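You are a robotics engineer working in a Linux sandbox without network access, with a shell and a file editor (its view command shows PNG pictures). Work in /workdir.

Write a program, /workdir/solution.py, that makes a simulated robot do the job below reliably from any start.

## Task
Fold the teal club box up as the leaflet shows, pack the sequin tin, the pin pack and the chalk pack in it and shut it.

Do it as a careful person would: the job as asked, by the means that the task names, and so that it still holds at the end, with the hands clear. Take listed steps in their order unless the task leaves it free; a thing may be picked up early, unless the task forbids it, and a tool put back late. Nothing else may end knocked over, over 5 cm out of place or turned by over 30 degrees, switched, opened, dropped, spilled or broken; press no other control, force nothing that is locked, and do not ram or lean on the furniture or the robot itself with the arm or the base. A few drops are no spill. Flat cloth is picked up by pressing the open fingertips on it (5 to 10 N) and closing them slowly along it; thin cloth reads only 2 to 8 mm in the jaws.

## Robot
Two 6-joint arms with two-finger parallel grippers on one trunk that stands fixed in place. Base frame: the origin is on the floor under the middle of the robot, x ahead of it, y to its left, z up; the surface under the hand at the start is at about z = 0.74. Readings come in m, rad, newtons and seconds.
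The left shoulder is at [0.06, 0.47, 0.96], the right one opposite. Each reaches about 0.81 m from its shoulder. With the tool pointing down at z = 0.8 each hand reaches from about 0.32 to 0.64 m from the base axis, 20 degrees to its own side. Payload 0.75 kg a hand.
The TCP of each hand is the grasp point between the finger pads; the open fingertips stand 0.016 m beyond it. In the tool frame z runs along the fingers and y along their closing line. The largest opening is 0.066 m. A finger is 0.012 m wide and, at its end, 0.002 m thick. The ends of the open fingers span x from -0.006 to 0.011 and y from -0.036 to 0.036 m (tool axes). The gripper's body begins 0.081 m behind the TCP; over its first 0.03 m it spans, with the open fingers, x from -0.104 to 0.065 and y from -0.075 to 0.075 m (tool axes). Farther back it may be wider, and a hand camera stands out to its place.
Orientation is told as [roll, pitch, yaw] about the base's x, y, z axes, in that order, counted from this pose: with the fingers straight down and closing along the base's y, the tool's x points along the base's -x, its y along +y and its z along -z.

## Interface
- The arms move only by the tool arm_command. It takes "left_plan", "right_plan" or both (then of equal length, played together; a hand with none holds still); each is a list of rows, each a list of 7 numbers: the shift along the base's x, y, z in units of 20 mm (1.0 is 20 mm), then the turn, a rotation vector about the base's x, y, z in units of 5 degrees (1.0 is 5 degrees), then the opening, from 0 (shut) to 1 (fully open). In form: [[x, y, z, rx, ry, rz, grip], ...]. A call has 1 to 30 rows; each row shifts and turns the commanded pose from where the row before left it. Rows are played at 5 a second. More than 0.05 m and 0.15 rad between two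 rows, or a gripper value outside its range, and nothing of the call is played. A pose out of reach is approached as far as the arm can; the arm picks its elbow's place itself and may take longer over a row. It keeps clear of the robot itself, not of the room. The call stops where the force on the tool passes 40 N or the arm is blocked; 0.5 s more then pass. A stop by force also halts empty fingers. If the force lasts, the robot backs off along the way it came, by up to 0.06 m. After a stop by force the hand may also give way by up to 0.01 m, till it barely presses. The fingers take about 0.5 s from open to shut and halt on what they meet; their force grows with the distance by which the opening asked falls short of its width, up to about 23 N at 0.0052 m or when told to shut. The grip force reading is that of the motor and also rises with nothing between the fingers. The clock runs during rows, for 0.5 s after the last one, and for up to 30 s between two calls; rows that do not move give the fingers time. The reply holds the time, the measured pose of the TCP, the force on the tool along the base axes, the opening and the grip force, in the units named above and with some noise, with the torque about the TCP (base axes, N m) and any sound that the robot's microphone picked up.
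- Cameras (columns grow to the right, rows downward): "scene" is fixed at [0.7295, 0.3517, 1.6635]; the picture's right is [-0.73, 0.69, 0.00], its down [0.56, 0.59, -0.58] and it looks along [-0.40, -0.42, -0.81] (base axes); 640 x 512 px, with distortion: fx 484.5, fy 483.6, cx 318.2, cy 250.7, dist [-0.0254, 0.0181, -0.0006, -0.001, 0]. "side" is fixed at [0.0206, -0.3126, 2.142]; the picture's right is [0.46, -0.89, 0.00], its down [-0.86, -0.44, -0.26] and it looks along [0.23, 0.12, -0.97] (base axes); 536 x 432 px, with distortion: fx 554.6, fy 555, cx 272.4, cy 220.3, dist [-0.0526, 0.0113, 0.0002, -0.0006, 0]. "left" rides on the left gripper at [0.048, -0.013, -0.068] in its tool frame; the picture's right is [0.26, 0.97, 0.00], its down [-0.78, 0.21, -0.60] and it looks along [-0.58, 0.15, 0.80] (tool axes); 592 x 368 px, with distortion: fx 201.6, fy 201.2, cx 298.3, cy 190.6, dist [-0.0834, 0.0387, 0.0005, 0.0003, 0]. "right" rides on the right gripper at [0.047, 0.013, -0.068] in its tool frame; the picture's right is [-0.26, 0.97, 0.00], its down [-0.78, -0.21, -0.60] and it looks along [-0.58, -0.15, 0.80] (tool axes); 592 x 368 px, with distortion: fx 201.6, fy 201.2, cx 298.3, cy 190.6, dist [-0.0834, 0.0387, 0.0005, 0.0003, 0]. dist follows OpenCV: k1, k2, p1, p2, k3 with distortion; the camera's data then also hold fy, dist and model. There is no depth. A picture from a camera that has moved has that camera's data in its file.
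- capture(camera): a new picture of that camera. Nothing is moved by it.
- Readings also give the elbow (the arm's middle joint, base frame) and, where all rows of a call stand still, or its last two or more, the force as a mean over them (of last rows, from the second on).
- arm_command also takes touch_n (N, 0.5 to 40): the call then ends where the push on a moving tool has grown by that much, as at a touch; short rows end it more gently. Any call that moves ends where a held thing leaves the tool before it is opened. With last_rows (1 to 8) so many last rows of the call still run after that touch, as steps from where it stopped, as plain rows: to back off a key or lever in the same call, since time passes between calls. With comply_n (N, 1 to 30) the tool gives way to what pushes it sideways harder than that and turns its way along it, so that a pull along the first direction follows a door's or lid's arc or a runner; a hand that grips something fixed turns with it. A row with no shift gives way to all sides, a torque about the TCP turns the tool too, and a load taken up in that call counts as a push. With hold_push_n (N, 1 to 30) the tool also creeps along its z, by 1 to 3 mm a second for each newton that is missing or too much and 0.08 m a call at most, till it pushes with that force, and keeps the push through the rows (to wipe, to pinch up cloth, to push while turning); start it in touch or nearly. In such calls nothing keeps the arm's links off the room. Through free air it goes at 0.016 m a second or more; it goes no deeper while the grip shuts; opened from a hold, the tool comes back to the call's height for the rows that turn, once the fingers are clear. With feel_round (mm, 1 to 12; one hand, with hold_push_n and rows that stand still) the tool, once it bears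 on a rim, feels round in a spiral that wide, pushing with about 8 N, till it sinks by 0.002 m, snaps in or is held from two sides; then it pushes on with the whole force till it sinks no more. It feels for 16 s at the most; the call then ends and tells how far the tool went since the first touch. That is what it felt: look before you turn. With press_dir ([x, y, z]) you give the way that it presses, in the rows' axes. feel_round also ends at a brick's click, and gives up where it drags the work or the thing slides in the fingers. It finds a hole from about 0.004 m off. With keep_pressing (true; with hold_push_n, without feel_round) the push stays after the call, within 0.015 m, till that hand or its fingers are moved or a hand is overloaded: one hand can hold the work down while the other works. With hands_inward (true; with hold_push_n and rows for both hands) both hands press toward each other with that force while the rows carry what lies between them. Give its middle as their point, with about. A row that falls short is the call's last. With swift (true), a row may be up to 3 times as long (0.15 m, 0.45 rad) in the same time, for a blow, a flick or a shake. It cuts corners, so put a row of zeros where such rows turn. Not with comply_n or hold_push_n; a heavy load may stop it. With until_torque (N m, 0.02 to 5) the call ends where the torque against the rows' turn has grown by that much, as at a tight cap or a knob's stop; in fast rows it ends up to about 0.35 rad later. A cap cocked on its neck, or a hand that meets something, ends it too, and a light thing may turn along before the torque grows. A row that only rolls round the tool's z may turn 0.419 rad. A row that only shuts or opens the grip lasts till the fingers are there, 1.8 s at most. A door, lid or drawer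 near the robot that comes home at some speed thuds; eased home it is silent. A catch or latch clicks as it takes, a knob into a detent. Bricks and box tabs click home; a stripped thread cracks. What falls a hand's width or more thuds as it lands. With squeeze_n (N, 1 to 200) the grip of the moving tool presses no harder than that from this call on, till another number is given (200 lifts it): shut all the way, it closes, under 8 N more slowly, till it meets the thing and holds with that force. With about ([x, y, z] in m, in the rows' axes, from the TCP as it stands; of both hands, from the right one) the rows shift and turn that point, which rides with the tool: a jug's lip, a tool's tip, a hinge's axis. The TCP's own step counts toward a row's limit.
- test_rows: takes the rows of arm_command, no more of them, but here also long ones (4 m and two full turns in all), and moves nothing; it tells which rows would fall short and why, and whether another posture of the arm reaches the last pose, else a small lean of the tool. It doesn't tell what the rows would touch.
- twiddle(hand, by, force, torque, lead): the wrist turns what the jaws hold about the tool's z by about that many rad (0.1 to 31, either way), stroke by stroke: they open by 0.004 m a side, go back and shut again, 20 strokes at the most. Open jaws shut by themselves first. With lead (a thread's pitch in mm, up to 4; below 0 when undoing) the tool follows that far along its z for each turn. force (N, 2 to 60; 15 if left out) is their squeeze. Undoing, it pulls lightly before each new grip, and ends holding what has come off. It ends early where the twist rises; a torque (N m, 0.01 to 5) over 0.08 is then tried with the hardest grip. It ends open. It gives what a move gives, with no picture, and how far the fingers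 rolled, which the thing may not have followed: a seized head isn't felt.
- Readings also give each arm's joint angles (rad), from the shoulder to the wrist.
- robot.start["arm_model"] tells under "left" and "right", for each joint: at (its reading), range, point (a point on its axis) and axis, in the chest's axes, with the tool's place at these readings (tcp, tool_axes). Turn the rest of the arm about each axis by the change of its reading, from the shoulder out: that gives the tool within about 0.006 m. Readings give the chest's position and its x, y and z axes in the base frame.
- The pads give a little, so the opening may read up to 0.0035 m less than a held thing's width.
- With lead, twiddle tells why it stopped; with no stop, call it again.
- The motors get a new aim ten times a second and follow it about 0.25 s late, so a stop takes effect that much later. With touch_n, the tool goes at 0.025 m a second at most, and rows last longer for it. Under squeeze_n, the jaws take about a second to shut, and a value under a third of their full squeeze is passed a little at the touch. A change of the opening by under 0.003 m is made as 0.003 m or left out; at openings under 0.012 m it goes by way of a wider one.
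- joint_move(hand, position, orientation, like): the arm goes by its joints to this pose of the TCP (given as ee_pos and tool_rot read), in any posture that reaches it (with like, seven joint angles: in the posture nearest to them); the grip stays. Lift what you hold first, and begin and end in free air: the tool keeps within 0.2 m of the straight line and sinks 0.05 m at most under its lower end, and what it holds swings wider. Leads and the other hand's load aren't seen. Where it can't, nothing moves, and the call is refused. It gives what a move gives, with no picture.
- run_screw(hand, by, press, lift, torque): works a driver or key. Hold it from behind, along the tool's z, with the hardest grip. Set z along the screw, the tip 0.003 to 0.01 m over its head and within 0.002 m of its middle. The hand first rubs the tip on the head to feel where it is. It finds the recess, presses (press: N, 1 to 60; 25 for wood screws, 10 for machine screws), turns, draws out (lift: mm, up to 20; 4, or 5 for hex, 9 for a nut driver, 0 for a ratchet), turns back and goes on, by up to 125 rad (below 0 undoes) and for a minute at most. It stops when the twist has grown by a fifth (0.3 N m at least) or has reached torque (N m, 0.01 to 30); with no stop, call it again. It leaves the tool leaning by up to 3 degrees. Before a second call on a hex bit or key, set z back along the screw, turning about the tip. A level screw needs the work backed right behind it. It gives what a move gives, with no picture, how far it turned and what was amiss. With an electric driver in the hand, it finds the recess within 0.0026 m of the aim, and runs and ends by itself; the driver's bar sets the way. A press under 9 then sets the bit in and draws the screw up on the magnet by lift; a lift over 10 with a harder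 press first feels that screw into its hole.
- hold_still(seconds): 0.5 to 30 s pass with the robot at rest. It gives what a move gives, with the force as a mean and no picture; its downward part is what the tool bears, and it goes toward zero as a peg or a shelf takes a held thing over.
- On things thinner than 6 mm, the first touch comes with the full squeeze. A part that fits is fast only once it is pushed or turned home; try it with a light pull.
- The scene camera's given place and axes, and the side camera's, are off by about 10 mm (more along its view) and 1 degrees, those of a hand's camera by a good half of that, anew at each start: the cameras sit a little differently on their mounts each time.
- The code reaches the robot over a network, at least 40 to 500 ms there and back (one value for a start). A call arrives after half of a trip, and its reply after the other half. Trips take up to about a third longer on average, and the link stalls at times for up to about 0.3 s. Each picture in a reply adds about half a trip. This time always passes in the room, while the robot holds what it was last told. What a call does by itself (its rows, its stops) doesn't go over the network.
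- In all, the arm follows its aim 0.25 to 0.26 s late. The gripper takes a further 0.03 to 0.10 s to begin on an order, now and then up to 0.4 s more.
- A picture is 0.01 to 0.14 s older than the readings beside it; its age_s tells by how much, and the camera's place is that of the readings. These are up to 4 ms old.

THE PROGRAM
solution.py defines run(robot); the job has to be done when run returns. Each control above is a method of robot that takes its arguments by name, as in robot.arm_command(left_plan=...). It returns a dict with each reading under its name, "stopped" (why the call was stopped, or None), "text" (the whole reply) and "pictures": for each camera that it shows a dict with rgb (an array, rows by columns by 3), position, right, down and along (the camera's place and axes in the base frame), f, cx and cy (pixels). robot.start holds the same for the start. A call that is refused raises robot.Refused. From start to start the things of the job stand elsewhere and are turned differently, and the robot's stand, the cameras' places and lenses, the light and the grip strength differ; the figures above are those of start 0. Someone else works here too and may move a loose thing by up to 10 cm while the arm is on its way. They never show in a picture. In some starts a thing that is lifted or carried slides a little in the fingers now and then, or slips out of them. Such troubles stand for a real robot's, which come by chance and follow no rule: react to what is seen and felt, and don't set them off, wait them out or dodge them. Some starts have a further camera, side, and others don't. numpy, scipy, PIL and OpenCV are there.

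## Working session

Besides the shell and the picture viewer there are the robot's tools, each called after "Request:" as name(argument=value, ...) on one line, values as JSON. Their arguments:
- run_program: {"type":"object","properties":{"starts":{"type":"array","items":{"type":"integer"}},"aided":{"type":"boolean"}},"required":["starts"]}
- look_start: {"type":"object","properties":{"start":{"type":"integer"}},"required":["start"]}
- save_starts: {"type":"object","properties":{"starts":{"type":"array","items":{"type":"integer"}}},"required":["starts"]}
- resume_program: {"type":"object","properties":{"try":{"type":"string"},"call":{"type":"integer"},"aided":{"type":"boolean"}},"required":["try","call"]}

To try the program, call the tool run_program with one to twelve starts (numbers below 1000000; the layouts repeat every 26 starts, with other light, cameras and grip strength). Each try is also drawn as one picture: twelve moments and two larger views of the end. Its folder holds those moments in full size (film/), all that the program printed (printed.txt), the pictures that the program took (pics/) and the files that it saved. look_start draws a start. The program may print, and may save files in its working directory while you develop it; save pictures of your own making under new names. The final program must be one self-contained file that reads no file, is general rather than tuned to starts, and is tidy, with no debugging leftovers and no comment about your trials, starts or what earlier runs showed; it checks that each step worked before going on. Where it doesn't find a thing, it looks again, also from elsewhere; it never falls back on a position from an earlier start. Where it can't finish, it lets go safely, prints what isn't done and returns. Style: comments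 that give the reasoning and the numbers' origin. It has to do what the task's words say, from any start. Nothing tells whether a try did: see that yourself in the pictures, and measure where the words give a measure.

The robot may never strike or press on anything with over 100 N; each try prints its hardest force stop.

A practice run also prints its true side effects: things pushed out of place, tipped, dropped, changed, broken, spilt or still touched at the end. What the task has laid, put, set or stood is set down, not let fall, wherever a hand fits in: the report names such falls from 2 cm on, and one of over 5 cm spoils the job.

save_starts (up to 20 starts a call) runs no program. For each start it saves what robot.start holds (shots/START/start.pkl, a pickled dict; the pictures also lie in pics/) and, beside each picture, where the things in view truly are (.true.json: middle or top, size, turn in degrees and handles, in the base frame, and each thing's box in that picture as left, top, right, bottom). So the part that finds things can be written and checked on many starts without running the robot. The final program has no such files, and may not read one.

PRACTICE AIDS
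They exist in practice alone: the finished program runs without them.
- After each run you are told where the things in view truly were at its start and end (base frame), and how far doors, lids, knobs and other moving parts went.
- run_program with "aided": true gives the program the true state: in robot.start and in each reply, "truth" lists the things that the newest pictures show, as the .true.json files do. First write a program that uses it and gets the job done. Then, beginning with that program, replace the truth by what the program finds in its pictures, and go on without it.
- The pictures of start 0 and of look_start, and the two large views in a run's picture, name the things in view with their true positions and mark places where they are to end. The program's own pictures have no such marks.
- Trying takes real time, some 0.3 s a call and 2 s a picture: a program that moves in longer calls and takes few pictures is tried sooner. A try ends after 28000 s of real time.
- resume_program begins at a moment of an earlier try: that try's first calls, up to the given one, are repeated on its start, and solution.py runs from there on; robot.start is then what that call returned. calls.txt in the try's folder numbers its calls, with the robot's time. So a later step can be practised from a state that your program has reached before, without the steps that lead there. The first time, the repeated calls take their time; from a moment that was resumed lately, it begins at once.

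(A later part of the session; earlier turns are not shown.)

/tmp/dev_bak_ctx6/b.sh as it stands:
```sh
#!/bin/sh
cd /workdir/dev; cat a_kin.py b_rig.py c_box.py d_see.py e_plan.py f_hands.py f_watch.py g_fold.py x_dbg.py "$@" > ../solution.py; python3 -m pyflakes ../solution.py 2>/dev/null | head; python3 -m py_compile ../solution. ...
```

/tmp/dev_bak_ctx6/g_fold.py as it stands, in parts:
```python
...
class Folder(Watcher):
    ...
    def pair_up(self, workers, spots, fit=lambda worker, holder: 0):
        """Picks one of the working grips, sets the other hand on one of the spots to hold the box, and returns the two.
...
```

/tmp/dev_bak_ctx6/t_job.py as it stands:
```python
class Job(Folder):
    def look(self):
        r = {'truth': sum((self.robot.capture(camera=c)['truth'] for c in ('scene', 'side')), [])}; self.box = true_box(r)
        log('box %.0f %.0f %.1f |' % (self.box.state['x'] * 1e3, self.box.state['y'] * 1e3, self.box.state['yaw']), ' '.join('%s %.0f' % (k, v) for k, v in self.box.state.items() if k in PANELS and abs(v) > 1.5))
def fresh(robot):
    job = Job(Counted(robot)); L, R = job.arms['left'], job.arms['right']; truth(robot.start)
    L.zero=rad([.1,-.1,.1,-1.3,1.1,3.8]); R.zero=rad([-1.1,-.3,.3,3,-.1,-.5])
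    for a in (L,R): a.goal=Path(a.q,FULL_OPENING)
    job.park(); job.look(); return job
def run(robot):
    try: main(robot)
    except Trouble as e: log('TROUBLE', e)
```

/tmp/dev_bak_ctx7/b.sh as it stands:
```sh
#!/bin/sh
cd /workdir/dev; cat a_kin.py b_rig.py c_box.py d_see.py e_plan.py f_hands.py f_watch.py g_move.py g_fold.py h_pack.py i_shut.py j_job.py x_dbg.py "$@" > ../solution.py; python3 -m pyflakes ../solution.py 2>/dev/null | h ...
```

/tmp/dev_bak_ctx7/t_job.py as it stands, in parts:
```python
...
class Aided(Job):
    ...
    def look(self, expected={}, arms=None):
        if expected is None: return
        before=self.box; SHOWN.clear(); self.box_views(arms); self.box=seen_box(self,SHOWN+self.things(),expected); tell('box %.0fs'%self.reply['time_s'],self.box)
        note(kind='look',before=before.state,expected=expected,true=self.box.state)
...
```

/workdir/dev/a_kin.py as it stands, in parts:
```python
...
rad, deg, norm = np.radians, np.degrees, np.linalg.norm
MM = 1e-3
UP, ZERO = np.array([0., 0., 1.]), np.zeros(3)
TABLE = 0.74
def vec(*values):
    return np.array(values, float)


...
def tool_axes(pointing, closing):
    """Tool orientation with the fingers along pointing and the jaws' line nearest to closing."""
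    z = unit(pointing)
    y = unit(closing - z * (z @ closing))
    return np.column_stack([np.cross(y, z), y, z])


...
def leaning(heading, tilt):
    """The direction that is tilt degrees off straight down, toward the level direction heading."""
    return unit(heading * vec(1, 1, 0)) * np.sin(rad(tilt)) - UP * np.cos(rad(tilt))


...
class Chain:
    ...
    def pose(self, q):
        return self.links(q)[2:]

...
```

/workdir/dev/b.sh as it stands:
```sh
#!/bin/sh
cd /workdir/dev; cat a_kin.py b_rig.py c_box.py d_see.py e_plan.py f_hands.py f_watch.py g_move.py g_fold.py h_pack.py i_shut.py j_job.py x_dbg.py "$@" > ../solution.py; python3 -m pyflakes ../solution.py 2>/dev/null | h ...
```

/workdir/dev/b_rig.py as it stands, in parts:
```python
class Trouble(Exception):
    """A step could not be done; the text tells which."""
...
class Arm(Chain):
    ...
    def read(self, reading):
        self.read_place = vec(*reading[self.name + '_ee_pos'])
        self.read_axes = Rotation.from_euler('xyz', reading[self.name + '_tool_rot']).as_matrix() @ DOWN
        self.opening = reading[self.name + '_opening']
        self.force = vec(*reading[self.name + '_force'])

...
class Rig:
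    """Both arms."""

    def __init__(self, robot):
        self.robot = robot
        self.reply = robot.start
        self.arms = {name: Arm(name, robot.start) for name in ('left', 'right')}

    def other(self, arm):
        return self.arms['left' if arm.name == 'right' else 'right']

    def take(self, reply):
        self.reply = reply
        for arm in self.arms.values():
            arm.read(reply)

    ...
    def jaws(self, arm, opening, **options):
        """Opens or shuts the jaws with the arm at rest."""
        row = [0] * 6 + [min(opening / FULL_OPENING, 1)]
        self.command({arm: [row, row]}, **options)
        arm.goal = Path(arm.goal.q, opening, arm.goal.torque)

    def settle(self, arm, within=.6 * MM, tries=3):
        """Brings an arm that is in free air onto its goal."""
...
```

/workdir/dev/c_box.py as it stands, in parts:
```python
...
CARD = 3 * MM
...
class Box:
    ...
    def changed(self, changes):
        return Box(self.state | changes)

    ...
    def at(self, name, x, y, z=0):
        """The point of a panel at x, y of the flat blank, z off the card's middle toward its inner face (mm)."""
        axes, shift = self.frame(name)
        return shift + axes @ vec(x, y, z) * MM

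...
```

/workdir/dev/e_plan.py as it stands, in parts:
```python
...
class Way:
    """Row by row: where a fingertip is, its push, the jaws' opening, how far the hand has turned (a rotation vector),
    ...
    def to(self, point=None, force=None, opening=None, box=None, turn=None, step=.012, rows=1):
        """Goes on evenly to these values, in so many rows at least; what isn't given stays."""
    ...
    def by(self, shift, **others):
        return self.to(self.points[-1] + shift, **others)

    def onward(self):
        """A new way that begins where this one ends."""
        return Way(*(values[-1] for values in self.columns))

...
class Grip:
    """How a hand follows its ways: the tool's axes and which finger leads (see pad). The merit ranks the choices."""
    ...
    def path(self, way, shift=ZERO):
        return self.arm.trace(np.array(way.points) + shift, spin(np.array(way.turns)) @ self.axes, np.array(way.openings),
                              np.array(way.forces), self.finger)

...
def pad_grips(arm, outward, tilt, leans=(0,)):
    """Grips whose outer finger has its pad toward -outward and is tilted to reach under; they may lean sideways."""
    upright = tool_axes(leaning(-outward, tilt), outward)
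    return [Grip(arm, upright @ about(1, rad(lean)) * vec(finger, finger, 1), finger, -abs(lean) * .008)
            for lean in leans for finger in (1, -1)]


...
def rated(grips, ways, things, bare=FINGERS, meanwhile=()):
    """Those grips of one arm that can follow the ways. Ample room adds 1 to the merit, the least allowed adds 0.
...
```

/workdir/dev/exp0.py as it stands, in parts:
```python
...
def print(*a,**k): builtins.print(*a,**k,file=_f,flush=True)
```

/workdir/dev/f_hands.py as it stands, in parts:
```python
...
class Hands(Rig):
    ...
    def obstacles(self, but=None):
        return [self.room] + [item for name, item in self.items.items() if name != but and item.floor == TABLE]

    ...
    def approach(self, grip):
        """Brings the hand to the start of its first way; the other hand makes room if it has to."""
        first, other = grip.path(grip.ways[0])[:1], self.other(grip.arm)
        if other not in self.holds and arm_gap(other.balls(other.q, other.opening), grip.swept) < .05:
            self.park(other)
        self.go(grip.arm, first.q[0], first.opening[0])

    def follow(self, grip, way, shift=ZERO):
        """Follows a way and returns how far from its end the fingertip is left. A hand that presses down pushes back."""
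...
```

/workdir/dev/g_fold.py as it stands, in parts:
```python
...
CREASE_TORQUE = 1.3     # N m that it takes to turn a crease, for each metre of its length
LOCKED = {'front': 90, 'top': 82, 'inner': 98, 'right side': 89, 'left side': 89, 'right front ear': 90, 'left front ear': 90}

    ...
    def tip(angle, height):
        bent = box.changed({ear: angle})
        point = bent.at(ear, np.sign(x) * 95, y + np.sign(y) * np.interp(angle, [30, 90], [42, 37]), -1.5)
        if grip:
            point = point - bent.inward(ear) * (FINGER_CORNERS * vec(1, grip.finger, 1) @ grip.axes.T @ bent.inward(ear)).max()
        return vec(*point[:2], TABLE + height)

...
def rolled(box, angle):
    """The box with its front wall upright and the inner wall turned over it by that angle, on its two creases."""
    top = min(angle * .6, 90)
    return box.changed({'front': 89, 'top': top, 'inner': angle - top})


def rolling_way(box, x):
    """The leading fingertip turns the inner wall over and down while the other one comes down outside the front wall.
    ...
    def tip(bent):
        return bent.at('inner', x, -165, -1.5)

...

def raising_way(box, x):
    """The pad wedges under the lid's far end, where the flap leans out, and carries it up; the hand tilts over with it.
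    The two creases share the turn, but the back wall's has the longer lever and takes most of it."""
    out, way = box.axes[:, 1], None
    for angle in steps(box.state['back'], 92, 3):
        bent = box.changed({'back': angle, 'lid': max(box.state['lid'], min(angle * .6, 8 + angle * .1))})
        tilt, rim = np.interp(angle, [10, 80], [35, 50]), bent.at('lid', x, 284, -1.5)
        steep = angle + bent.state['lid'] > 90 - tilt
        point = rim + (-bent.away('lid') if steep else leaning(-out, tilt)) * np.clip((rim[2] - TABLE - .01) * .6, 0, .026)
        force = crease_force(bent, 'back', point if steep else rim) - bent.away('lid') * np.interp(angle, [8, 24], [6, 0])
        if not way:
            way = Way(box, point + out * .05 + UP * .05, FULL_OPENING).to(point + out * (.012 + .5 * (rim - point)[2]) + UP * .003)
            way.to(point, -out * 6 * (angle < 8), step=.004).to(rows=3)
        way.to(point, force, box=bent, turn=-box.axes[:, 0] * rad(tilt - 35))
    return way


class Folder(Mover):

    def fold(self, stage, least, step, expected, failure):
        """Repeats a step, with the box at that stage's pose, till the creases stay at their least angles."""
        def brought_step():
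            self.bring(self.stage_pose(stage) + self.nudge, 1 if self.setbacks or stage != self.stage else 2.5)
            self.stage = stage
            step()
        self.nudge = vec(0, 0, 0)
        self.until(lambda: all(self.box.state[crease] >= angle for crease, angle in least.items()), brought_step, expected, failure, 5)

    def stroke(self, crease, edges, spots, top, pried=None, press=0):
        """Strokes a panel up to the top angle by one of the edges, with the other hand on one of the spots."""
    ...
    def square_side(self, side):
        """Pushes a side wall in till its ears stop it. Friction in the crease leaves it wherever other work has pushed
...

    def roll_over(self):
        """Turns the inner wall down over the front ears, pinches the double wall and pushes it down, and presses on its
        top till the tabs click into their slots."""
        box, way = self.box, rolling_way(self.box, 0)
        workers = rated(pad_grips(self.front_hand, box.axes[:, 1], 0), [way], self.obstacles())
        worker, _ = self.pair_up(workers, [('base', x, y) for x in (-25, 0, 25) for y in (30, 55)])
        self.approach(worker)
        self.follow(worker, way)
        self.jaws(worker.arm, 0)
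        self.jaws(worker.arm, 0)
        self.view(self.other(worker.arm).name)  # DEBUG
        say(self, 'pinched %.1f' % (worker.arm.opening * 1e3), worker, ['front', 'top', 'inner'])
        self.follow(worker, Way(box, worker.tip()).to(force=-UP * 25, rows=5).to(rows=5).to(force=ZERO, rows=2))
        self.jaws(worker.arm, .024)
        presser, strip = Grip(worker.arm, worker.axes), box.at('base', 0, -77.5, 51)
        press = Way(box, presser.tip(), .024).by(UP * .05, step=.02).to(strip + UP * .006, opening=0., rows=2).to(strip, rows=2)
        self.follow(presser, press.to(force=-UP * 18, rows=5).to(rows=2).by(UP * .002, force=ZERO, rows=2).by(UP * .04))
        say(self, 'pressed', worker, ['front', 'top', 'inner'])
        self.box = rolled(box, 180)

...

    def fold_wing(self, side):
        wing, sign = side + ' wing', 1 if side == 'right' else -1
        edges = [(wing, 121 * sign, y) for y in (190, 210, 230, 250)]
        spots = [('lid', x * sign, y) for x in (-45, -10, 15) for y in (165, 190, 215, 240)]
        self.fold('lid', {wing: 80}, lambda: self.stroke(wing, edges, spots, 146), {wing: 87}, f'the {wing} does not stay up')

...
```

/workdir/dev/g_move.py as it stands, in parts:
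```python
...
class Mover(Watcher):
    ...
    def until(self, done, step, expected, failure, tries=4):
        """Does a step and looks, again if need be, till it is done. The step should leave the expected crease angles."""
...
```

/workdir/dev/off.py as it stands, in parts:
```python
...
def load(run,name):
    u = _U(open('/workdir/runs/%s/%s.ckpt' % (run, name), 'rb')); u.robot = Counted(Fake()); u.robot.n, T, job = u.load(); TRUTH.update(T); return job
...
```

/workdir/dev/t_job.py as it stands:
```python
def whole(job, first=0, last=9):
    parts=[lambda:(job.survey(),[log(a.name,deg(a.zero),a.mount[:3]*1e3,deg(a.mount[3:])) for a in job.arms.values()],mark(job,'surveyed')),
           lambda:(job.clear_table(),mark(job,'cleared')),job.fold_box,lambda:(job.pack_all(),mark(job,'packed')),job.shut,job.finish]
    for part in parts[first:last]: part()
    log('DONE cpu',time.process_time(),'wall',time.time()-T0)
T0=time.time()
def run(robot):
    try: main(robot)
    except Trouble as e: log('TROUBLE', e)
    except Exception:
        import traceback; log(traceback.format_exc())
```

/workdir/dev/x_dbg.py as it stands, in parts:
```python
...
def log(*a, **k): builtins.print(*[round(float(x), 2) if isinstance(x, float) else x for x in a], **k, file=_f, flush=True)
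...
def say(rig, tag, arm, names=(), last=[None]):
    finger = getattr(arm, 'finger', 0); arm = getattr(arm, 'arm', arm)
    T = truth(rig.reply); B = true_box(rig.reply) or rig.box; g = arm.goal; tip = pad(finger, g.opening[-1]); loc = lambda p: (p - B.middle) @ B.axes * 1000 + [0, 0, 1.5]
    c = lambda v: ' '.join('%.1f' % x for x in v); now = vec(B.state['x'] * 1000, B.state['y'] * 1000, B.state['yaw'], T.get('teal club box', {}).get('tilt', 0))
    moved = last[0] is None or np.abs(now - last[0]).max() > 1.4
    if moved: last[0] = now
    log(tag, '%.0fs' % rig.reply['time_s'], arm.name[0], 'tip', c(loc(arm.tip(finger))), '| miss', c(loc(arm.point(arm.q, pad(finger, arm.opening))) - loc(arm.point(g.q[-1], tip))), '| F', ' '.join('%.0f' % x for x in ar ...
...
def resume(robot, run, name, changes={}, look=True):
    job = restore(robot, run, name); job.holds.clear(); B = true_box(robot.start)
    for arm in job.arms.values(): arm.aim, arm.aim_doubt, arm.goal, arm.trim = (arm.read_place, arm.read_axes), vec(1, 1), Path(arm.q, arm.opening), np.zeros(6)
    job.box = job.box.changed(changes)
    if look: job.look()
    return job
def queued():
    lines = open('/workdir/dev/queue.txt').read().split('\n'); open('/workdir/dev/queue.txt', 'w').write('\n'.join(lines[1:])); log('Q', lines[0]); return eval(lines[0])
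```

Request:
resume_program(try="063_start108", call=314, aided=true)

```text
start 108: the program ran to its end; ended at 806 s after 2 calls; force stops 0; side effects: club box is still touched; club box front is still touched; club box inner is still touched; picture: runs/065_start108/film.png
truly, at the start (base frame, m): teal club box middle [0.447, -0.112, 0.741], turned 143.0 degrees; sequin tin middle [0.52, -0.375, 0.75], turned -26.0 degrees; teal club box inside top [0.446, -0.113, 0.743], turned 143.0 degrees; pin pack middle [0.369, -0.485, 0.75], turned 110.0 degrees; chalk pack middle [0.461, 0.226, 0.749], turned -76.0 degrees; teal club box right side middle [0.359, -0.045, 0.741], turned to 0.0 degrees (shut 90.0, open 0.0); teal club box left lid wing middle [0.4, -0.339, 0.741], turned to 0.0 degrees (shut 90.0, open 0.0); teal club box lid middle [0.322, -0.276, 0.741], turned to 0.0 degrees (shut 90.0, open 0.0); teal club box right back ear middle [0.295, -0.129, 0.741], turned to 0.0 degrees (shut 90.0, open 0.0); teal club box right front ear middle [0.424, 0.041, 0.741], turned to -0.0 degrees (shut 90.0, open 0.0); teal club box lid flap middle [0.264, -0.352, 0.741], turned to 0.0 degrees (shut 90.0, open 0.0); teal club box back wall middle [0.383, -0.196, 0.741], turned to -0.0 degrees (shut 90.0, open 0.0); teal club box left back ear middle [0.471, -0.262, 0.741], turned to 0.0 degrees (shut 90.0, open 0.0); teal club box right lid wing middle [0.24, -0.218, 0.741], turned to 0.0 degrees (shut 90.0, open 0.0); teal club box front wall middle [0.511, -0.028, 0.741], turned to -0.0 degrees (shut 90.0, open 0.0); teal club box wall top middle [0.527, -0.006, 0.741], turned to -0.0 degrees (shut 90.0, open 0.0)
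truly, at the end (base frame, m): teal club box middle [0.398, 0.065, 0.741], turned 179.0 degrees; sequin tin middle [0.52, -0.375, 0.75], turned -26.0 degrees; teal club box inside top [0.398, 0.064, 0.743], turned 179.0 degrees; pin pack middle [0.369, -0.485, 0.75], turned 110.0 degrees; chalk pack middle [0.494, 0.321, 0.749], turned -180.0 degrees; teal club box front wall middle [0.399, 0.147, 0.766], turned to 90.3 degrees (shut 90.0, open 0.0); teal club box inner wall middle [0.399, 0.14, 0.768], turned to 108.7 degrees (shut 90.0, open 0.0); teal club box wall top middle [0.399, 0.143, 0.791], turned to 71.5 degrees (shut 90.0, open 0.0); teal club box back wall middle [0.397, -0.041, 0.741], turned to 0.0 degrees (shut 90.0, open 0.0); teal club box right front ear middle [0.341, 0.144, 0.766], turned to 89.8 degrees (shut 90.0, open 0.0); teal club box right back ear middle [0.337, -0.012, 0.766], turned to 89.4 degrees (shut 90.0, open 0.0); teal club box left back ear middle [0.457, -0.014, 0.766], turned to 88.7 degrees (shut 90.0, open 0.0); teal club box left front ear middle [0.457, 0.143, 0.766], turned to 89.8 degrees (shut 90.0, open 0.0); teal club box right side middle [0.311, 0.067, 0.766], turned to 88.4 degrees (shut 90.0, open 0.0); teal club box left side middle [0.485, 0.064, 0.766], turned to 89.8 degrees (shut 90.0, open 0.0); teal club box lid middle [0.395, -0.141, 0.741], turned to -0.0 degrees (shut 90.0, open 0.0)
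truly, parts that move: teal club box right side turns from 90 (shut) to 0 (open) degrees: 0 at the start, 0 to 90.4 on the way, 88.4 at the end; teal club box left lid wing turns from 90 (shut) to 0 (open) degrees: 0 at the start, 0 to 0.1 on the way, 0.1 at the end; teal club box lid turns from 90 (shut) to 0 (open) degrees: 0 at the start, 0 to 0 on the way, -0 at the end; teal club box right back ear turns from 90 (shut) to 0 (open) degrees: 0 at the start, 0 to 89.5 on the way, 89.4 at the end; teal club box right front ear turns from 90 (shut) to 0 (open) degrees: -0 at the start, -0 to 96.2 on the way, 89.8 at the end; teal club box lid flap turns from 90 (shut) to 0 (open) degrees: 0 at the start, 0 to 0 on the way, 0 at the end; teal club box back wall turns from 90 (shut) to 0 (open) degrees: -0 at the start, -0 to -0 on the way, 0 at the end; teal club box left back ear turns from 90 (shut) to 0 (open) degrees: 0 at the start, 0 to 88.7 on the way, 88.7 at the end
```

```bash
cd /workdir/runs; cat 065_start108/out.txt | cut -c1-200; tail -3 063_start108/calls.txt
```

```text
Q [(0,0),(0,4),(0,8),(6,8),(12,8),(18,8),(24,8)]
p0 l0 15.6 20.2 804s l tip 4.3 -75.6 10.1 | miss -0.1 -3.9 0.3 | F 2 -6 5 | 89.7 72.9 97.9 | box 398.2 65.6 179.1 0.0
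p0 l4 8.4 20.9 806s l tip 3.7 -78.8 9.9 | miss -0.7 -7.0 0.1 | F 2 -5 4 | 90.3 71.5 108.7
312 800.1 s arm_command
313 801.4 s arm_command
314 802.4 s arm_command
```

```bash
cd /workdir/dev; cat a_kin.py | sed -n 1,75p; python3 - <<'E'
import pickle
d=pickle.load(open('/workdir/shots/0/start.pkl','rb')) if __import__('os').path.exists('/workdir/shots/0/start.pkl') else None
print(d and d['text'][:100])
E
grep -h -o "heard.*" ../runs/06[12]*/out.txt | sort | uniq -c
```

```text
from contextlib import suppress
from functools import cached_property
from itertools import product

import cv2
import numpy as np
from scipy.ndimage import map_coordinates
from scipy.optimize import least_squares
from scipy.spatial import ConvexHull
from scipy.spatial.distance import cdist
from scipy.spatial.transform import Rotation

rad, deg, norm = np.radians, np.degrees, np.linalg.norm
MM = 1e-3
UP, ZERO = np.array([0., 0., 1.]), np.zeros(3)
TABLE = 0.74


def vec(*values):
    return np.array(values, float)


def unit(v):
    return v / (norm(v, axis=-1, keepdims=True) + 1e-12)


def spin(rotation_vector):
    return Rotation.from_rotvec(rotation_vector).as_matrix()


def turn_between(first, second):
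    """The rotation vector, in base axes, that takes the first orientation to the second."""
    return Rotation.from_matrix(second @ np.swapaxes(first, -1, -2)).as_rotvec()


def about(axis, angle):
    """Rotation matrices about the coordinate axis 0, 1 or 2, for an array of angles."""
    i, j = (axis + 1) % 3, (axis + 2) % 3
    matrix = np.zeros(np.shape(angle) + (3, 3))
    matrix[..., axis, axis] = 1
    matrix[..., i, i] = matrix[..., j, j] = np.cos(angle)
    matrix[..., j, i] = np.sin(angle)
    matrix[..., i, j] = -np.sin(angle)
    return matrix


def steps(first, last, step):
    """Evenly spaced values from first to last, both included, at most step apart."""
    return np.linspace(first, last, int(np.ceil(np.abs(np.subtract(last, first)).max() / step - 1e-9)) + 1)


def tool_axes(pointing, closing):
    """Tool orientation with the fingers along pointing and the jaws' line nearest to closing."""
    z = unit(pointing)
    y = unit(closing - z * (z @ closing))
    return np.column_stack([np.cross(y, z), y, z])


def level(azimuth):
    return vec(np.cos(rad(azimuth)), np.sin(rad(azimuth)), 0)


def leaning(heading, tilt):
    """The direction that is tilt degrees off straight down, toward the level direction heading."""
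    return unit(heading * vec(1, 1, 0)) * np.sin(rad(tilt)) - UP * np.cos(rad(tilt))


# ---------------------------------------------------------------- the arms

# Link lengths and joint ranges as robot.start["arm_model"] gives them.
UPPER_ARM, ELBOW_OFFSET, FOREARM, TOOL = np.hypot(.3, .06), np.arctan2(.06, .3), .3, .1997
JOINT_LOW = vec(-3.054, -1.815, .035, -3.054, -1.833, -3.054)
JOINT_HIGH = vec(3.054, 1.2217, 3.107, 3.054, 2.199, 3.054)
FLANGE = np.array([[0, 0, 1.], [0, 1, 0], [-1, 0, 0]])
DOWN = np.diag([-1., 1, -1])
time_s: 0.0
left_ee_pos: [0.2864, -0.0216, 0.9421]
left_tool_rot: [0.023, 0.012, -0.005]
left_force:
      6 heard: click, click
```

```bash
cd /workdir/dev; python3 - <<'E'
import re
s=open('b_rig.py').read()
s=s.replace('''    """Both arms."""

    def __init__''','''    """Both arms."""
    clicks = 0      # as many as the microphone has heard

    def __init__''')
s=s.replace('''        self.reply = reply
        for arm''','''        self.reply = reply
        self.clicks += sum(line.count('click') for line in reply['text'].splitlines() if line.startswith('heard'))
        for arm''')
open('b_rig.py','w').write(s)
s=open('g_fold.py').read()
a=s.index('    def roll_over(self):'); b=s.index('    def fold_wing')
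s=s[:a]+'''    def pinch_front(self, ways):
        """Gets the jaws round the front wall and the inner wall, shuts them, and returns where it felt the two to be."""
        box, forward = self.box, self.box.axes[:, 1]
        worker, _ = self.pair_up(rated(pad_grips(self.front_hand, forward, 0), ways, self.obstacles()), BEHIND_FRONT)
        arm, middle = worker.arm, Grip(worker.arm, worker.axes)
        self.approach(worker)
        for way in ways:
            self.follow(worker, way)
            say(self, 'roll', worker, ['front', 'top', 'inner'])
        self.jaws(arm, 0)
        # The tabs meet the floor 20 degrees short of their slots, and wedge there unless the hand lifts a little.
        for lift, pull in (3, 0), (6, 0), (8, 10), (8, 20):
            self.follow(middle, Way(box, middle.tip()).to(force=UP * lift - forward * pull, rows=3).to(rows=4))
            say(self, 'pinched %.1f' % (arm.opening * 1e3), middle, ['front', 'top', 'inner'])
            if arm.opening < 3 * CARD + .002:
                break
        if abs(arm.opening - 3 * CARD) > .003:
            raise Trouble('the inner wall does not close on the front wall')
        self.follow(middle, Way(box, middle.tip()).to(force=-UP * 20, rows=4).to(rows=3).to(force=ZERO, rows=2))
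        say(self, 'pushed', middle, ['front', 'top', 'inner'])
        wall = middle.tip()
        self.jaws(arm, .024)
        self.follow(middle, Way(box, wall, .024).by(UP * .07, step=.02))
        self.box = rolled(box, 180)
        return vec(*wall[:2], TABLE + .052)

    def press_front(self, top, clicks):
        """Presses on the double wall's top till its two tabs click into their slots. The fingertips lie across it, so
        they bear on its highest part, which is over the inner wall."""
        along, forward, _ = self.box.axes.T
        spot = top + forward * .002
        down = Way(self.box, spot + UP * .04).to(spot + UP * .006).to(spot, rows=2)
        grips = [Grip(self.front_hand, tool_axes(leaning(along, lean), along * way), 0, -abs(lean) * .02)
                 for lean in (-20, -10, 0, 10, 20) for way in (1, -1)]
        presser, _ = self.pair_up(rated(grips, [down, down.onward().to(force=-UP * 27)], self.obstacles()), BEHIND_FRONT)
        self.approach(presser)
        self.settle(presser.arm)
        self.follow(presser, down)
        for force in 16, 22, 27:
            if self.clicks < clicks + 2:
                down = down.onward().to(force=-UP * force, rows=3).to(rows=3)
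                self.follow(presser, down)
                say(self, 'pressed %d' % force, presser, ['front', 'top', 'inner'])
        self.follow(presser, down.onward().by(UP * .002, force=ZERO, rows=2).by(UP * .04))

    def fold_front(self):
        def stands():
            return self.box.state['front'] > 83 and self.box.state['top'] + self.box.state['inner'] > 160

        def lock():
            if stands():
                top = self.pinch_front([straddling_way(self.box)])
            else:
                # With the sides leaning out, the ears slip inside the inner wall and jam it.
                low = [side for side in ('right', 'left') if self.box.state[side + ' side'] < 87]
                for side in low:
                    self.square_side(side)
                if low:
                    self.look({side + ' side': 87 for side in low})
                top = self.pinch_front([rolling_way(self.box, 0)])
            if self.clicks < before + 2:
                self.press_front(top, before)
        before = self.clicks
        self.fold('front', {'front': 30}, lambda: self.stroke('front', [('inner', 0, -182.5)], BEHIND_FRONT, 100, 'top'),
                  {'front': 51, 'top': 9, 'inner': 0}, 'the front wall does not stay up')
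        self.fold('front', {}, lock, LOCKED, 'the front wall is not locked', lambda: stands() and self.clicks >= before + 2)
        self.box = self.box.changed(LOCKED)

'''+s[b:]
s=s.replace('''    def fold(self, stage, least, step, expected, failure):
        """Repeats a step, with the box at that stage's pose, till the creases stay at their least angles."""''','''    def fold(self, stage, least, step, expected, failure, also=lambda: True):
        """Repeats a step, with the box at that stage's pose, till the creases stay at their least angles."""''')
s=s.replace('''        self.until(lambda: all(self.box.state[crease] >= angle for crease, angle in least.items()), brought_step, expected, failure, 5)''','''        self.until(lambda: also() and all(self.box.state[crease] >= angle for crease, angle in least.items()),
                   brought_step, expected, failure, 5)''')
s=s.replace('''def raising_way(box, x):''','''def straddling_way(box):
    """The open jaws come down round the double wall where that already stands."""
    return Way(box, box.at('base', 0, -51, 80), .044).by(-UP * .0725)


def raising_way(box, x):''')
s=s.replace('''LOCKED = {''','''BEHIND_FRONT = [('base', x, y) for x in (-25, 0, 25) for y in (30, 55)]     # where a hand holds the box for work on that wall
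LOCKED = {''')
open('g_fold.py','w').write(s)
E
cat > t_roll.py <<'E'
def main(robot):
    run, changes = queued()
    job = resume(robot, run, 'ears', changes); job.fold_front(); log('DONE', job.clicks)
E
./b.sh t_job.py t_roll.py; for s in 110 119 116; do grep -B8 "^pinched" ../runs/062_start$s/out.txt | grep "^box" | head -1; done
```

```text
box c285 716s q87 400 -65 0.3 (-5 0 -0.3) front 57/50 top 0/9 rs 88 rfe 86 ls 86 lfe 85
box c393 1030s q93 400 -62 0.4 (4 -1 -0.2) front 56/50 top 0/10 rs 86 rfe 82 ls 91
box c294 763s q92 399 -63 1.0 (-4 3 0.2) top 0/10 rs 86 ls 87
```

```bash
cd /workdir/dev; C="{'front':51,'top':10,'right side':88,'left side':88}"
printf "%s\n" "'062_start110',$C" "'062_start119',$C" > queue.txt; sed -i 's/^    job = resume(robot, run, .ears., changes); job.fold_front/    job = resume(robot, run, "ears", changes); job.square_side = lambda side: 0; job.fold_front/' t_roll.py; ./b.sh t_job.py t_roll.py
```

```text
(no output)
```

Request:
resume_program(try="062_start110", call=285, aided=true)

```text
start 110: the program ran to its end; ended at 1023 s after 153 calls; force stops 2, the hardest at 43 N; side effects: none; picture: runs/066_start110/film.png
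truly, at the start (base frame, m): teal club box middle [0.354, -0.23, 0.741], turned 9.0 degrees; sequin tin middle [0.244, -0.599, 0.75], turned -111.0 degrees; teal club box inside top [0.354, -0.229, 0.743], turned 9.0 degrees; pin pack middle [0.48, -0.476, 0.75], turned -53.0 degrees; chalk pack middle [0.343, 0.277, 0.749], turned -100.0 degrees; teal club box lid middle [0.321, -0.027, 0.741], turned to 0.0 degrees (shut 90.0, open 0.0); teal club box left lid wing middle [0.221, -0.04, 0.741], turned to 0.0 degrees (shut 90.0, open 0.0); teal club box lid flap middle [0.305, 0.068, 0.741], turned to 0.0 degrees (shut 90.0, open 0.0); teal club box back wall middle [0.337, -0.126, 0.741], turned to -0.0 degrees (shut 90.0, open 0.0); teal club box left back ear middle [0.228, -0.144, 0.741], turned to 0.0 degrees (shut 90.0, open 0.0); teal club box right lid wing middle [0.42, -0.007, 0.741], turned to 0.0 degrees (shut 90.0, open 0.0); teal club box right back ear middle [0.446, -0.109, 0.741], turned to 0.0 degrees (shut 90.0, open 0.0); teal club box left side middle [0.245, -0.248, 0.741], turned to 0.0 degrees (shut 90.0, open 0.0); teal club box right side middle [0.464, -0.212, 0.741], turned to 0.0 degrees (shut 90.0, open 0.0); teal club box inner wall middle [0.38, -0.388, 0.741], turned to 0.0 degrees (shut 90.0, open 0.0); teal club box wall top middle [0.376, -0.362, 0.741], turned to -0.0 degrees (shut 90.0, open 0.0)
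truly, at the end (base frame, m): teal club box middle [0.402, -0.064, 0.742], turned 1.0 degrees; sequin tin middle [0.244, -0.599, 0.75], turned -111.0 degrees; teal club box inside top [0.402, -0.062, 0.743], turned 1.0 degrees; pin pack middle [0.48, -0.476, 0.75], turned -53.0 degrees; chalk pack middle [0.361, 0.332, 0.749], turned -180.0 degrees; teal club box wall top middle [0.403, -0.142, 0.79], turned to 83.8 degrees (shut 90.0, open 0.0); teal club box right side middle [0.489, -0.063, 0.766], turned to 90.0 degrees (shut 90.0, open 0.0); teal club box right front ear middle [0.461, -0.142, 0.766], turned to 89.6 degrees (shut 90.0, open 0.0); teal club box inner wall middle [0.403, -0.139, 0.767], turned to 95.3 degrees (shut 90.0, open 0.0); teal club box right back ear middle [0.461, 0.015, 0.765], turned to 89.7 degrees (shut 90.0, open 0.0); teal club box front wall middle [0.403, -0.146, 0.766], turned to 89.4 degrees (shut 90.0, open 0.0); teal club box right lid wing middle [0.501, 0.147, 0.742], turned to 0.0 degrees (shut 90.0, open 0.0); teal club box lid middle [0.4, 0.142, 0.741], turned to -0.0 degrees (shut 90.0, open 0.0); teal club box back wall middle [0.401, 0.042, 0.742], turned to -0.0 degrees (shut 90.0, open 0.0); teal club box left front ear middle [0.346, -0.143, 0.766], turned to 89.6 degrees (shut 90.0, open 0.0); teal club box left back ear middle [0.342, 0.014, 0.766], turned to 88.3 degrees (shut 90.0, open 0.0)
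truly, parts that move: teal club box lid turns from 90 (shut) to 0 (open) degrees: 0 at the start, -0.1 to 0.2 on the way, -0 at the end; teal club box left lid wing turns from 90 (shut) to 0 (open) degrees: 0 at the start, 0 to 0 on the way, 0 at the end; teal club box lid flap turns from 90 (shut) to 0 (open) degrees: 0 at the start, 0 to 0 on the way, 0 at the end; teal club box back wall turns from 90 (shut) to 0 (open) degrees: -0 at the start, -1 to 0.1 on the way, -0 at the end; teal club box left back ear turns from 90 (shut) to 0 (open) degrees: 0 at the start, -34.1 to 157 on the way, 88.3 at the end; teal club box right lid wing turns from 90 (shut) to 0 (open) degrees: 0 at the start, 0 to 0 on the way, 0 at the end; teal club box right back ear turns from 90 (shut) to 0 (open) degrees: 0 at the start, -60.4 to 159.6 on the way, 89.7 at the end; teal club box left side turns from 90 (shut) to 0 (open) degrees: 0 at the start, 0 to 148.3 on the way, 88.9 at the end
```

Request:
resume_program(try="062_start119", call=393, aided=true)

```text
start 119: the program ran to its end; ended at 1107 s after 44 calls; force stops 2, the hardest at 43 N; side effects: none; picture: runs/067_start119/film.png
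truly, at the start (base frame, m): teal club box middle [0.43, -0.2, 0.741], turned 52.0 degrees; sequin tin middle [0.306, -0.406, 0.75], turned 41.0 degrees; teal club box inside top [0.429, -0.199, 0.743], turned 52.0 degrees; pin pack middle [0.401, -0.48, 0.75], turned 50.0 degrees; chalk pack middle [0.473, 0.245, 0.749], turned 72.0 degrees; teal club box lid middle [0.268, -0.072, 0.741], turned to -0.0 degrees (shut 90.0, open 0.0); teal club box right lid wing middle [0.329, 0.008, 0.741], turned to 0.0 degrees (shut 90.0, open 0.0); teal club box lid flap middle [0.193, -0.012, 0.741], turned to 0.0 degrees (shut 90.0, open 0.0); teal club box back wall middle [0.347, -0.135, 0.741], turned to -0.0 degrees (shut 90.0, open 0.0); teal club box left lid wing middle [0.203, -0.149, 0.741], turned to 0.0 degrees (shut 90.0, open 0.0); teal club box right back ear middle [0.416, -0.049, 0.741], turned to 0.0 degrees (shut 90.0, open 0.0); teal club box left back ear middle [0.279, -0.221, 0.741], turned to 0.0 degrees (shut 90.0, open 0.0); teal club box right side middle [0.499, -0.114, 0.741], turned to -0.0 degrees (shut 90.0, open 0.0); teal club box left side middle [0.361, -0.287, 0.741], turned to 0.0 degrees (shut 90.0, open 0.0); teal club box left front ear middle [0.445, -0.354, 0.741], turned to -0.0 degrees (shut 90.0, open 0.0); teal club box front wall middle [0.513, -0.266, 0.741], turned to -0.0 degrees (shut 90.0, open 0.0)
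truly, at the end (base frame, m): teal club box middle [0.4, -0.059, 0.742], turned 0.0 degrees; sequin tin middle [0.306, -0.406, 0.75], turned 41.0 degrees; teal club box inside top [0.4, -0.057, 0.743], turned 0.0 degrees; pin pack middle [0.401, -0.48, 0.75], turned 50.0 degrees; chalk pack middle [0.505, 0.323, 0.749], turned 0.0 degrees; teal club box wall top middle [0.4, -0.137, 0.79], turned to 80.9 degrees (shut 90.0, open 0.0); teal club box right side middle [0.487, -0.059, 0.766], turned to 89.9 degrees (shut 90.0, open 0.0); teal club box right front ear middle [0.458, -0.137, 0.766], turned to 89.6 degrees (shut 90.0, open 0.0); teal club box right back ear middle [0.459, 0.017, 0.766], turned to 95.6 degrees (shut 90.0, open 0.0); teal club box inner wall middle [0.4, -0.134, 0.767], turned to 98.1 degrees (shut 90.0, open 0.0); teal club box front wall middle [0.4, -0.141, 0.766], turned to 89.5 degrees (shut 90.0, open 0.0); teal club box right lid wing middle [0.5, 0.151, 0.742], turned to 0.2 degrees (shut 90.0, open 0.0); teal club box lid middle [0.399, 0.147, 0.742], turned to -0.1 degrees (shut 90.0, open 0.0); teal club box back wall middle [0.4, 0.047, 0.742], turned to 0.1 degrees (shut 90.0, open 0.0); teal club box left front ear middle [0.343, -0.138, 0.766], turned to 89.6 degrees (shut 90.0, open 0.0); teal club box left back ear middle [0.34, 0.02, 0.766], turned to 87.0 degrees (shut 90.0, open 0.0)
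truly, parts that move: teal club box lid turns from 90 (shut) to 0 (open) degrees: -0 at the start, -0.2 to 0.6 on the way, -0.1 at the end; teal club box right lid wing turns from 90 (shut) to 0 (open) degrees: 0 at the start, 0 to 0.3 on the way, 0.2 at the end; teal club box lid flap turns from 90 (shut) to 0 (open) degrees: 0 at the start, 0 to 0.1 on the way, 0.1 at the end; teal club box back wall turns from 90 (shut) to 0 (open) degrees: -0 at the start, -5.9 to 0.2 on the way, 0.1 at the end; teal club box left lid wing turns from 90 (shut) to 0 (open) degrees: 0 at the start, 0 to 0.2 on the way, 0.2 at the end; teal club box right back ear turns from 90 (shut) to 0 (open) degrees: 0 at the start, -38.4 to 171 on the way, 95.6 at the end; teal club box left back ear turns from 90 (shut) to 0 (open) degrees: 0 at the start, -64.2 to 155.9 on the way, 87 at the end; teal club box right side turns from 90 (shut) to 0 (open) degrees: -0 at the start, -0 to 149.4 on the way, 89.9 at the end
```

```bash
cd /workdir/runs; cat 066_start110/out.txt 067_start119/out.txt | grep -v "^fit\|^confirm\|^item\|^hold" | cut -c1-200
```

```text
Q '062_start110',{'front':51,'top':10,'right side':88,'left side':88}
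box c246 718s q89 400 -64 0.4 (-5 1 -0.1) front 54/50 top 7 rs 88 rfe 84 rbe 89 ls 86 lfe 85 lbe 88
box c252 723s q86 401 -64 0.5 (-5 1 -0.1) ls 87
pair 2 310 1.16 right 1.0 0.16 53.17
roll 746s r tip -7.1 -53.6 11.6 | miss -2.5 4.6 2.6 | F -0 2 4 | 88.6 97.4 57.3
pinched 17.9 750s r tip -6.7 -72.0 11.0 | miss -0.2 -1.8 0.4 | F -2 -4 -0 | 88.8 79.6 87.7
pinched 8.2 752s r tip -6.5 -76.1 11.0 | miss 0.7 -3.9 0.0 | F -1 -2 -3 | 90.0 70.0 110.1
pushed 754s r tip -6.3 -76.3 10.8 | miss 0.0 -0.0 -0.2 | F -1 -0 -1 | 90.0 70.8 109.3
pair 10 324 1.24 right 1.0 0.35 37.91
pressed 16 776s r tip -3.8 -72.0 51.5 | miss 2.7 2.7 -0.4 | F 3 3 13 | 54.9 52.3 69.3
pressed 22 778s r tip -3.8 -72.0 51.4 | miss 2.8 2.7 -0.5 | F 2 2 18 | 55.1 51.2 70.5
pressed 27 779s r tip -3.8 -71.8 51.2 | miss 2.7 2.9 -0.7 | F 3 1 22 | 55.5 48.7 73.2
box c285 790s q68 402 -70 0.2 (-3 -6 -0.5) front 65/53 top 76/49 inner 101/63 rs 88 rfe 92/86 rbe 73/90 rw 32/0 ls 85 lfe 91/84 lbe 77/88
box c291 801s q80 401 -64 0.7 (-4 -0 0.0) front 56/53 top 65/49 inner 101/63 rbe 85/90 rw 16/0 ls 86 lfe 61/84 lbe 85/88
pair 2 337 1.15 right 1.0 0.15 53.26
STOP call 296 stopped in row 25 (right hand): the force on the tool passed its limit at 42 N (the readings are from after the stop); the command
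SETBACK the right hand was stopped
box c306 836s q86 406 -30 2.3 (-4 -1 0.0) front 58/53 top 62/50 inner 36/55 rs 86 rfe 88/85 rw 10/0 ls 85 lfe 56/84
move 857s r tip -90.6 33.4 28.5 | miss 0.2 1.9 3.6 | F 2 3 -1 |  | box 402.4 -61.4 1.0 1.0
box c320 874s q89 398 -62 1.2 (-4 0 0.2) top 60/50 inner 41/55 rw 0 lfe 50/84
box c326 878s q90 398 -62 1.2 (-5 -0 0.2) top 58/50 inner 42/55 ls 87 lfe 47/84
pair 2 343 1.17 right 1.0 0.17 53.28
STOP call 332 stopped in row 28 (right hand): the force on the tool passed its limit at 43 N (the readings are from after the stop); the command
SETBACK the right hand was stopped
box c342 916s q84 401 -54 2.1 (-3 1 0.3) front 43 top 56 inner 34 rs 86 rfe 83 ls 85 lfe 82
move 936s r tip -90.2 33.5 28.0 | miss 1.0 0.4 3.1 | F 1 3 -1 |  | box 402.6 -62.8 1.2 1.0
box c357 956s q88 399 -63 0.7 (-4 1 0.0) 
box c363 962s q88 399 -64 0.6 (-4 0 -0.1) inner 29/36 rs 86 ls 86
pair 2 335 1.16 right 1.0 0.16 53.1
roll 984s r tip -7.4 -58.2 9.1 | miss -2.7 -0.1 0.2 | F -0 0 1 | 88.4 81.7 80.5
pinched 8.2 987s r tip -6.6 -76.7 8.7 | miss -0.0 -0.0 0.1 | F 1 1 -3 | 89.9 71.9 108.3
pushed 989s r tip -6.5 -76.7 8.6 | miss 0.1 -0.1 -0.1 | F 0 2 -1 | 89.9 73.1 107.2
pair 10 337 1.33 right 1.0 0.41 38.6
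pressed 16 1012s r tip -4.4 -75.5 52.3 | miss 1.4 0.0 0.4 | F 1 -0 14 | 89.5 83.7 95.4 heard: click, click
box c393 1022s q81 398 -64 0.6 (-4 0 0.0) front 92 top 81 inner 98 rs 89 rfe 89 ls 89 lfe 90
DONE 2
Q '062_start119',{'front':51,'top':10,'right side':88,'left side':88}
box c355 1033s q93 400 -62 0.4 (4 -1 -0.3) front 52 top 7 rs 86 rfe 82 rbe 96 ls 91 lfe 85 lbe 87
box c361 1037s q92 400 -62 0.4 (4 -1 -0.2) rs 86
pair 2 308 1.08 right 1.0 0.08 62.61
roll 1060s r tip -2.0 -57.1 11.2 | miss -3.0 2.4 2.2 | F 0 2 2 | 89.9 75.9 79.7
pinched 8.0 1063s r tip -1.8 -80.5 10.1 | miss -0.1 0.0 0.1 | F 1 1 -4 | 90.0 72.4 107.8 | box 400.4 -59.0 0.1 0.0
pushed 1065s r tip -1.7 -80.6 10.0 | miss 0.1 -0.1 -0.1 | F -1 1 2 | 90.0 72.4 107.8
pair 10 320 1.26 right 1.0 0.26 41.53
pressed 16 1095s r tip 1.7 -74.6 53.4 | miss 3.0 3.9 1.5 | F 3 3 11 | 89.5 77.3 101.6
pressed 22 1097s r tip 1.7 -74.6 53.0 | miss 3.1 4.0 1.1 | F 3 3 17 | 89.5 80.9 98.1 heard: click, click
box c393 1106s q92 403 -61 -0.2 (3 -2 -0.2) front 91 top 82 inner 98 rs 90 rfe 89 ls 90 lfe 90
DONE 2
```

```bash
cd /workdir/dev; cat > t_roll2.py <<'E'
def main(robot):
    job = resume(robot, '062_start110', 'ears', {'front': 89, 'top': 70, 'inner': 110, 'right side': 89, 'left side': 89}, False); self = job; box = job.box; N = ['front', 'top', 'inner']
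    arm = job.front_hand; axes = arm.pose(arm.q)[1]; worker = Grip(arm, axes); out = -box.axes[:, 1]; home = worker.tip()
    def tell(tag): say(self, tag + ' o%.1f f%.0f' % (arm.opening * 1e3, self.reply[arm.name + '_finger_force']), worker, N)
    tell('start'); way = Way(box, home)
    for step in queued():
        if 'squeeze' in step: self.jaws(arm, step.get('open', 0), squeeze_n=step['squeeze'])
        elif 'wait' in step: self.jaws(arm, arm.goal.opening[-1]); self.take(self.robot.hold_still(seconds=step['wait'])); self.jaws(arm, arm.goal.opening[-1])
        else:
            way = way.onward().to(home + UP * step.get('z', 0) * MM + out * step.get('y', 0) * MM, out * step.get('pull', 0) - UP * step.get('push', 0), step.get('open', 0), turn=box.axes[:, 0] * rad(step.get('tilt', 0)), rows=3).to(rows=3)
            self.follow(worker, way)
        tell(str(step))
E
./b.sh t_job.py t_roll2.py
echo "[dict(push=12),dict(push=22),dict(push=30),dict(),dict(squeeze=10),dict(push=12),dict(push=20),dict(push=20,z=-3),dict(push=20,z=-3,pull=8),dict(z=-3),dict(squeeze=200,open=.024),dict(wait=10)]" > queue.txt; grep -n " 75[0-4]\.[0-9] s" ../runs/066_start110/calls.txt
```

```text
306:306 751.5 s arm_command
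307:307 753.9 s arm_command
```

Request:
resume_program(try="066_start110", call=306, aided=true)

```text
start 110: the program ran to its end; ended at 782 s after 14 calls; force stops 0; side effects: club box is still touched; club box front is still touched; club box inner is still touched; picture: runs/068_start110/film.png
truly, at the start (base frame, m): teal club box middle [0.354, -0.23, 0.741], turned 9.0 degrees; sequin tin middle [0.244, -0.599, 0.75], turned -111.0 degrees; teal club box inside top [0.354, -0.229, 0.743], turned 9.0 degrees; pin pack middle [0.48, -0.476, 0.75], turned -53.0 degrees; chalk pack middle [0.343, 0.277, 0.749], turned -100.0 degrees; teal club box lid middle [0.321, -0.027, 0.741], turned to 0.0 degrees (shut 90.0, open 0.0); teal club box left lid wing middle [0.221, -0.04, 0.741], turned to 0.0 degrees (shut 90.0, open 0.0); teal club box lid flap middle [0.305, 0.068, 0.741], turned to 0.0 degrees (shut 90.0, open 0.0); teal club box back wall middle [0.337, -0.126, 0.741], turned to -0.0 degrees (shut 90.0, open 0.0); teal club box left back ear middle [0.228, -0.144, 0.741], turned to 0.0 degrees (shut 90.0, open 0.0); teal club box right lid wing middle [0.42, -0.007, 0.741], turned to 0.0 degrees (shut 90.0, open 0.0); teal club box right back ear middle [0.446, -0.109, 0.741], turned to 0.0 degrees (shut 90.0, open 0.0); teal club box left side middle [0.245, -0.248, 0.741], turned to 0.0 degrees (shut 90.0, open 0.0); teal club box right side middle [0.464, -0.212, 0.741], turned to 0.0 degrees (shut 90.0, open 0.0); teal club box inner wall middle [0.38, -0.388, 0.741], turned to 0.0 degrees (shut 90.0, open 0.0); teal club box wall top middle [0.376, -0.362, 0.741], turned to -0.0 degrees (shut 90.0, open 0.0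)
truly, at the end (base frame, m): teal club box middle [0.406, -0.064, 0.741], turned 1.0 degrees; sequin tin middle [0.244, -0.599, 0.75], turned -111.0 degrees; teal club box inside top [0.406, -0.062, 0.743], turned 1.0 degrees; pin pack middle [0.48, -0.476, 0.75], turned -53.0 degrees; chalk pack middle [0.361, 0.332, 0.749], turned -180.0 degrees; teal club box inner wall middle [0.407, -0.138, 0.768], turned to 107.9 degrees (shut 90.0, open 0.0); teal club box front wall middle [0.407, -0.146, 0.766], turned to 89.7 degrees (shut 90.0, open 0.0); teal club box wall top middle [0.407, -0.143, 0.791], turned to 69.7 degrees (shut 90.0, open 0.0); teal club box back wall middle [0.404, 0.042, 0.742], turned to 0.1 degrees (shut 90.0, open 0.0); teal club box right front ear middle [0.464, -0.142, 0.766], turned to 89.6 degrees (shut 90.0, open 0.0); teal club box right back ear middle [0.464, 0.015, 0.765], turned to 89.9 degrees (shut 90.0, open 0.0); teal club box left back ear middle [0.345, 0.014, 0.766], turned to 88.3 degrees (shut 90.0, open 0.0); teal club box left front ear middle [0.349, -0.143, 0.766], turned to 89.6 degrees (shut 90.0, open 0.0); teal club box right side middle [0.492, -0.063, 0.766], turned to 90.0 degrees (shut 90.0, open 0.0); teal club box left side middle [0.319, -0.065, 0.766], turned to 88.3 degrees (shut 90.0, open 0.0); teal club box lid middle [0.403, 0.142, 0.742], turned to -0.2 degrees (shut 90.0, open 0.0)
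truly, parts that move: teal club box lid turns from 90 (shut) to 0 (open) degrees: 0 at the start, -0.2 to 0 on the way, -0.2 at the end; teal club box left lid wing turns from 90 (shut) to 0 (open) degrees: 0 at the start, 0 to 0 on the way, 0 at the end; teal club box lid flap turns from 90 (shut) to 0 (open) degrees: 0 at the start, 0 to 0 on the way, 0 at the end; teal club box back wall turns from 90 (shut) to 0 (open) degrees: -0 at the start, -0 to 0.8 on the way, 0.1 at the end; teal club box left back ear turns from 90 (shut) to 0 (open) degrees: 0 at the start, 0 to 88.4 on the way, 88.3 at the end; teal club box right lid wing turns from 90 (shut) to 0 (open) degrees: 0 at the start, 0 to 0 on the way, 0 at the end; teal club box right back ear turns from 90 (shut) to 0 (open) degrees: 0 at the start, 0 to 90 on the way, 89.9 at the end; teal club box left side turns from 90 (shut) to 0 (open) degrees: 0 at the start, 0 to 90.1 on the way, 88.3 at the end
```

```bash
cd /workdir/runs; cat 068_start110/out.txt | cut -c1-200
```

```text
start o8.2 f22 752s r tip -6.6 -76.4 11.2 | miss 0.0 0.0 0.0 | F -0 -1 -4 | 90.0 70.0 110.1 | box 405.2 -64.8 0.7 0.0
Q [dict(push=12),dict(push=22),dict(push=30),dict(),dict(squeeze=10),dict(push=12),dict(push=20),dict(push=20,z=-3),dict(push=20,z=-3,pull=8),dict(z=-3),dict(squeeze=200,open=.024),dict(wait=10)]
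{'push': 12} o8.2 f22 753s r tip -6.5 -77.0 11.1 | miss 0.1 0.1 -0.1 | F -1 -1 -3 | 90.0 70.0 110.1
{'push': 22} o8.2 f22 755s r tip -6.5 -76.8 11.0 | miss 0.2 0.2 -0.2 | F 1 -2 7 | 90.0 70.0 110.1
{'push': 30} o8.2 f22 757s r tip -6.5 -76.9 10.9 | miss 0.2 0.1 -0.3 | F 1 -1 14 | 90.0 70.1 110.0
{} o8.6 f22 759s r tip -6.8 -76.5 12.7 | miss 0.5 0.5 1.5 | F -2 -5 -4 | 90.0 69.9 110.2
{'squeeze': 10} o8.6 f12 760s r tip -6.5 -76.4 13.0 | miss 0.7 0.6 1.8 | F -2 -3 -4 | 90.0 69.8 110.2
{'push': 12} o8.6 f11 762s r tip -6.4 -76.4 12.9 | miss 0.8 0.6 1.7 | F 0 -2 -3 | 90.0 69.8 110.2
{'push': 20} o8.6 f12 763s r tip -6.6 -76.5 11.3 | miss 0.6 0.5 0.1 | F 2 -0 -3 | 90.0 70.2 109.9
{'push': 20, 'z': -3} o8.6 f12 765s r tip -6.6 -76.6 10.8 | miss 0.6 0.4 2.6 | F 1 -2 4 | 90.0 70.7 109.4
{'push': 20, 'z': -3, 'pull': 8} o8.6 f12 767s r tip -6.6 -76.8 10.8 | miss 0.6 0.2 2.6 | F 2 8 7 | 89.9 71.3 108.8
{'z': -3} o8.6 f11 769s r tip -6.4 -76.5 12.2 | miss 0.9 0.5 4.0 | F -3 -5 -4 | 89.9 71.5 108.7
{'squeeze': 200, 'open': 0.024} o23.8 f0 770s r tip -1.5 -70.4 18.7 | miss 5.8 6.6 10.6 | F -0 -0 -1 | 89.7 69.7 108.3
{'wait': 10} o24.2 f1 782s r tip -0.3 -69.0 20.9 | miss 7.0 8.2 12.9 | F 1 -1 -2 | 89.7 69.7 107.9
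```

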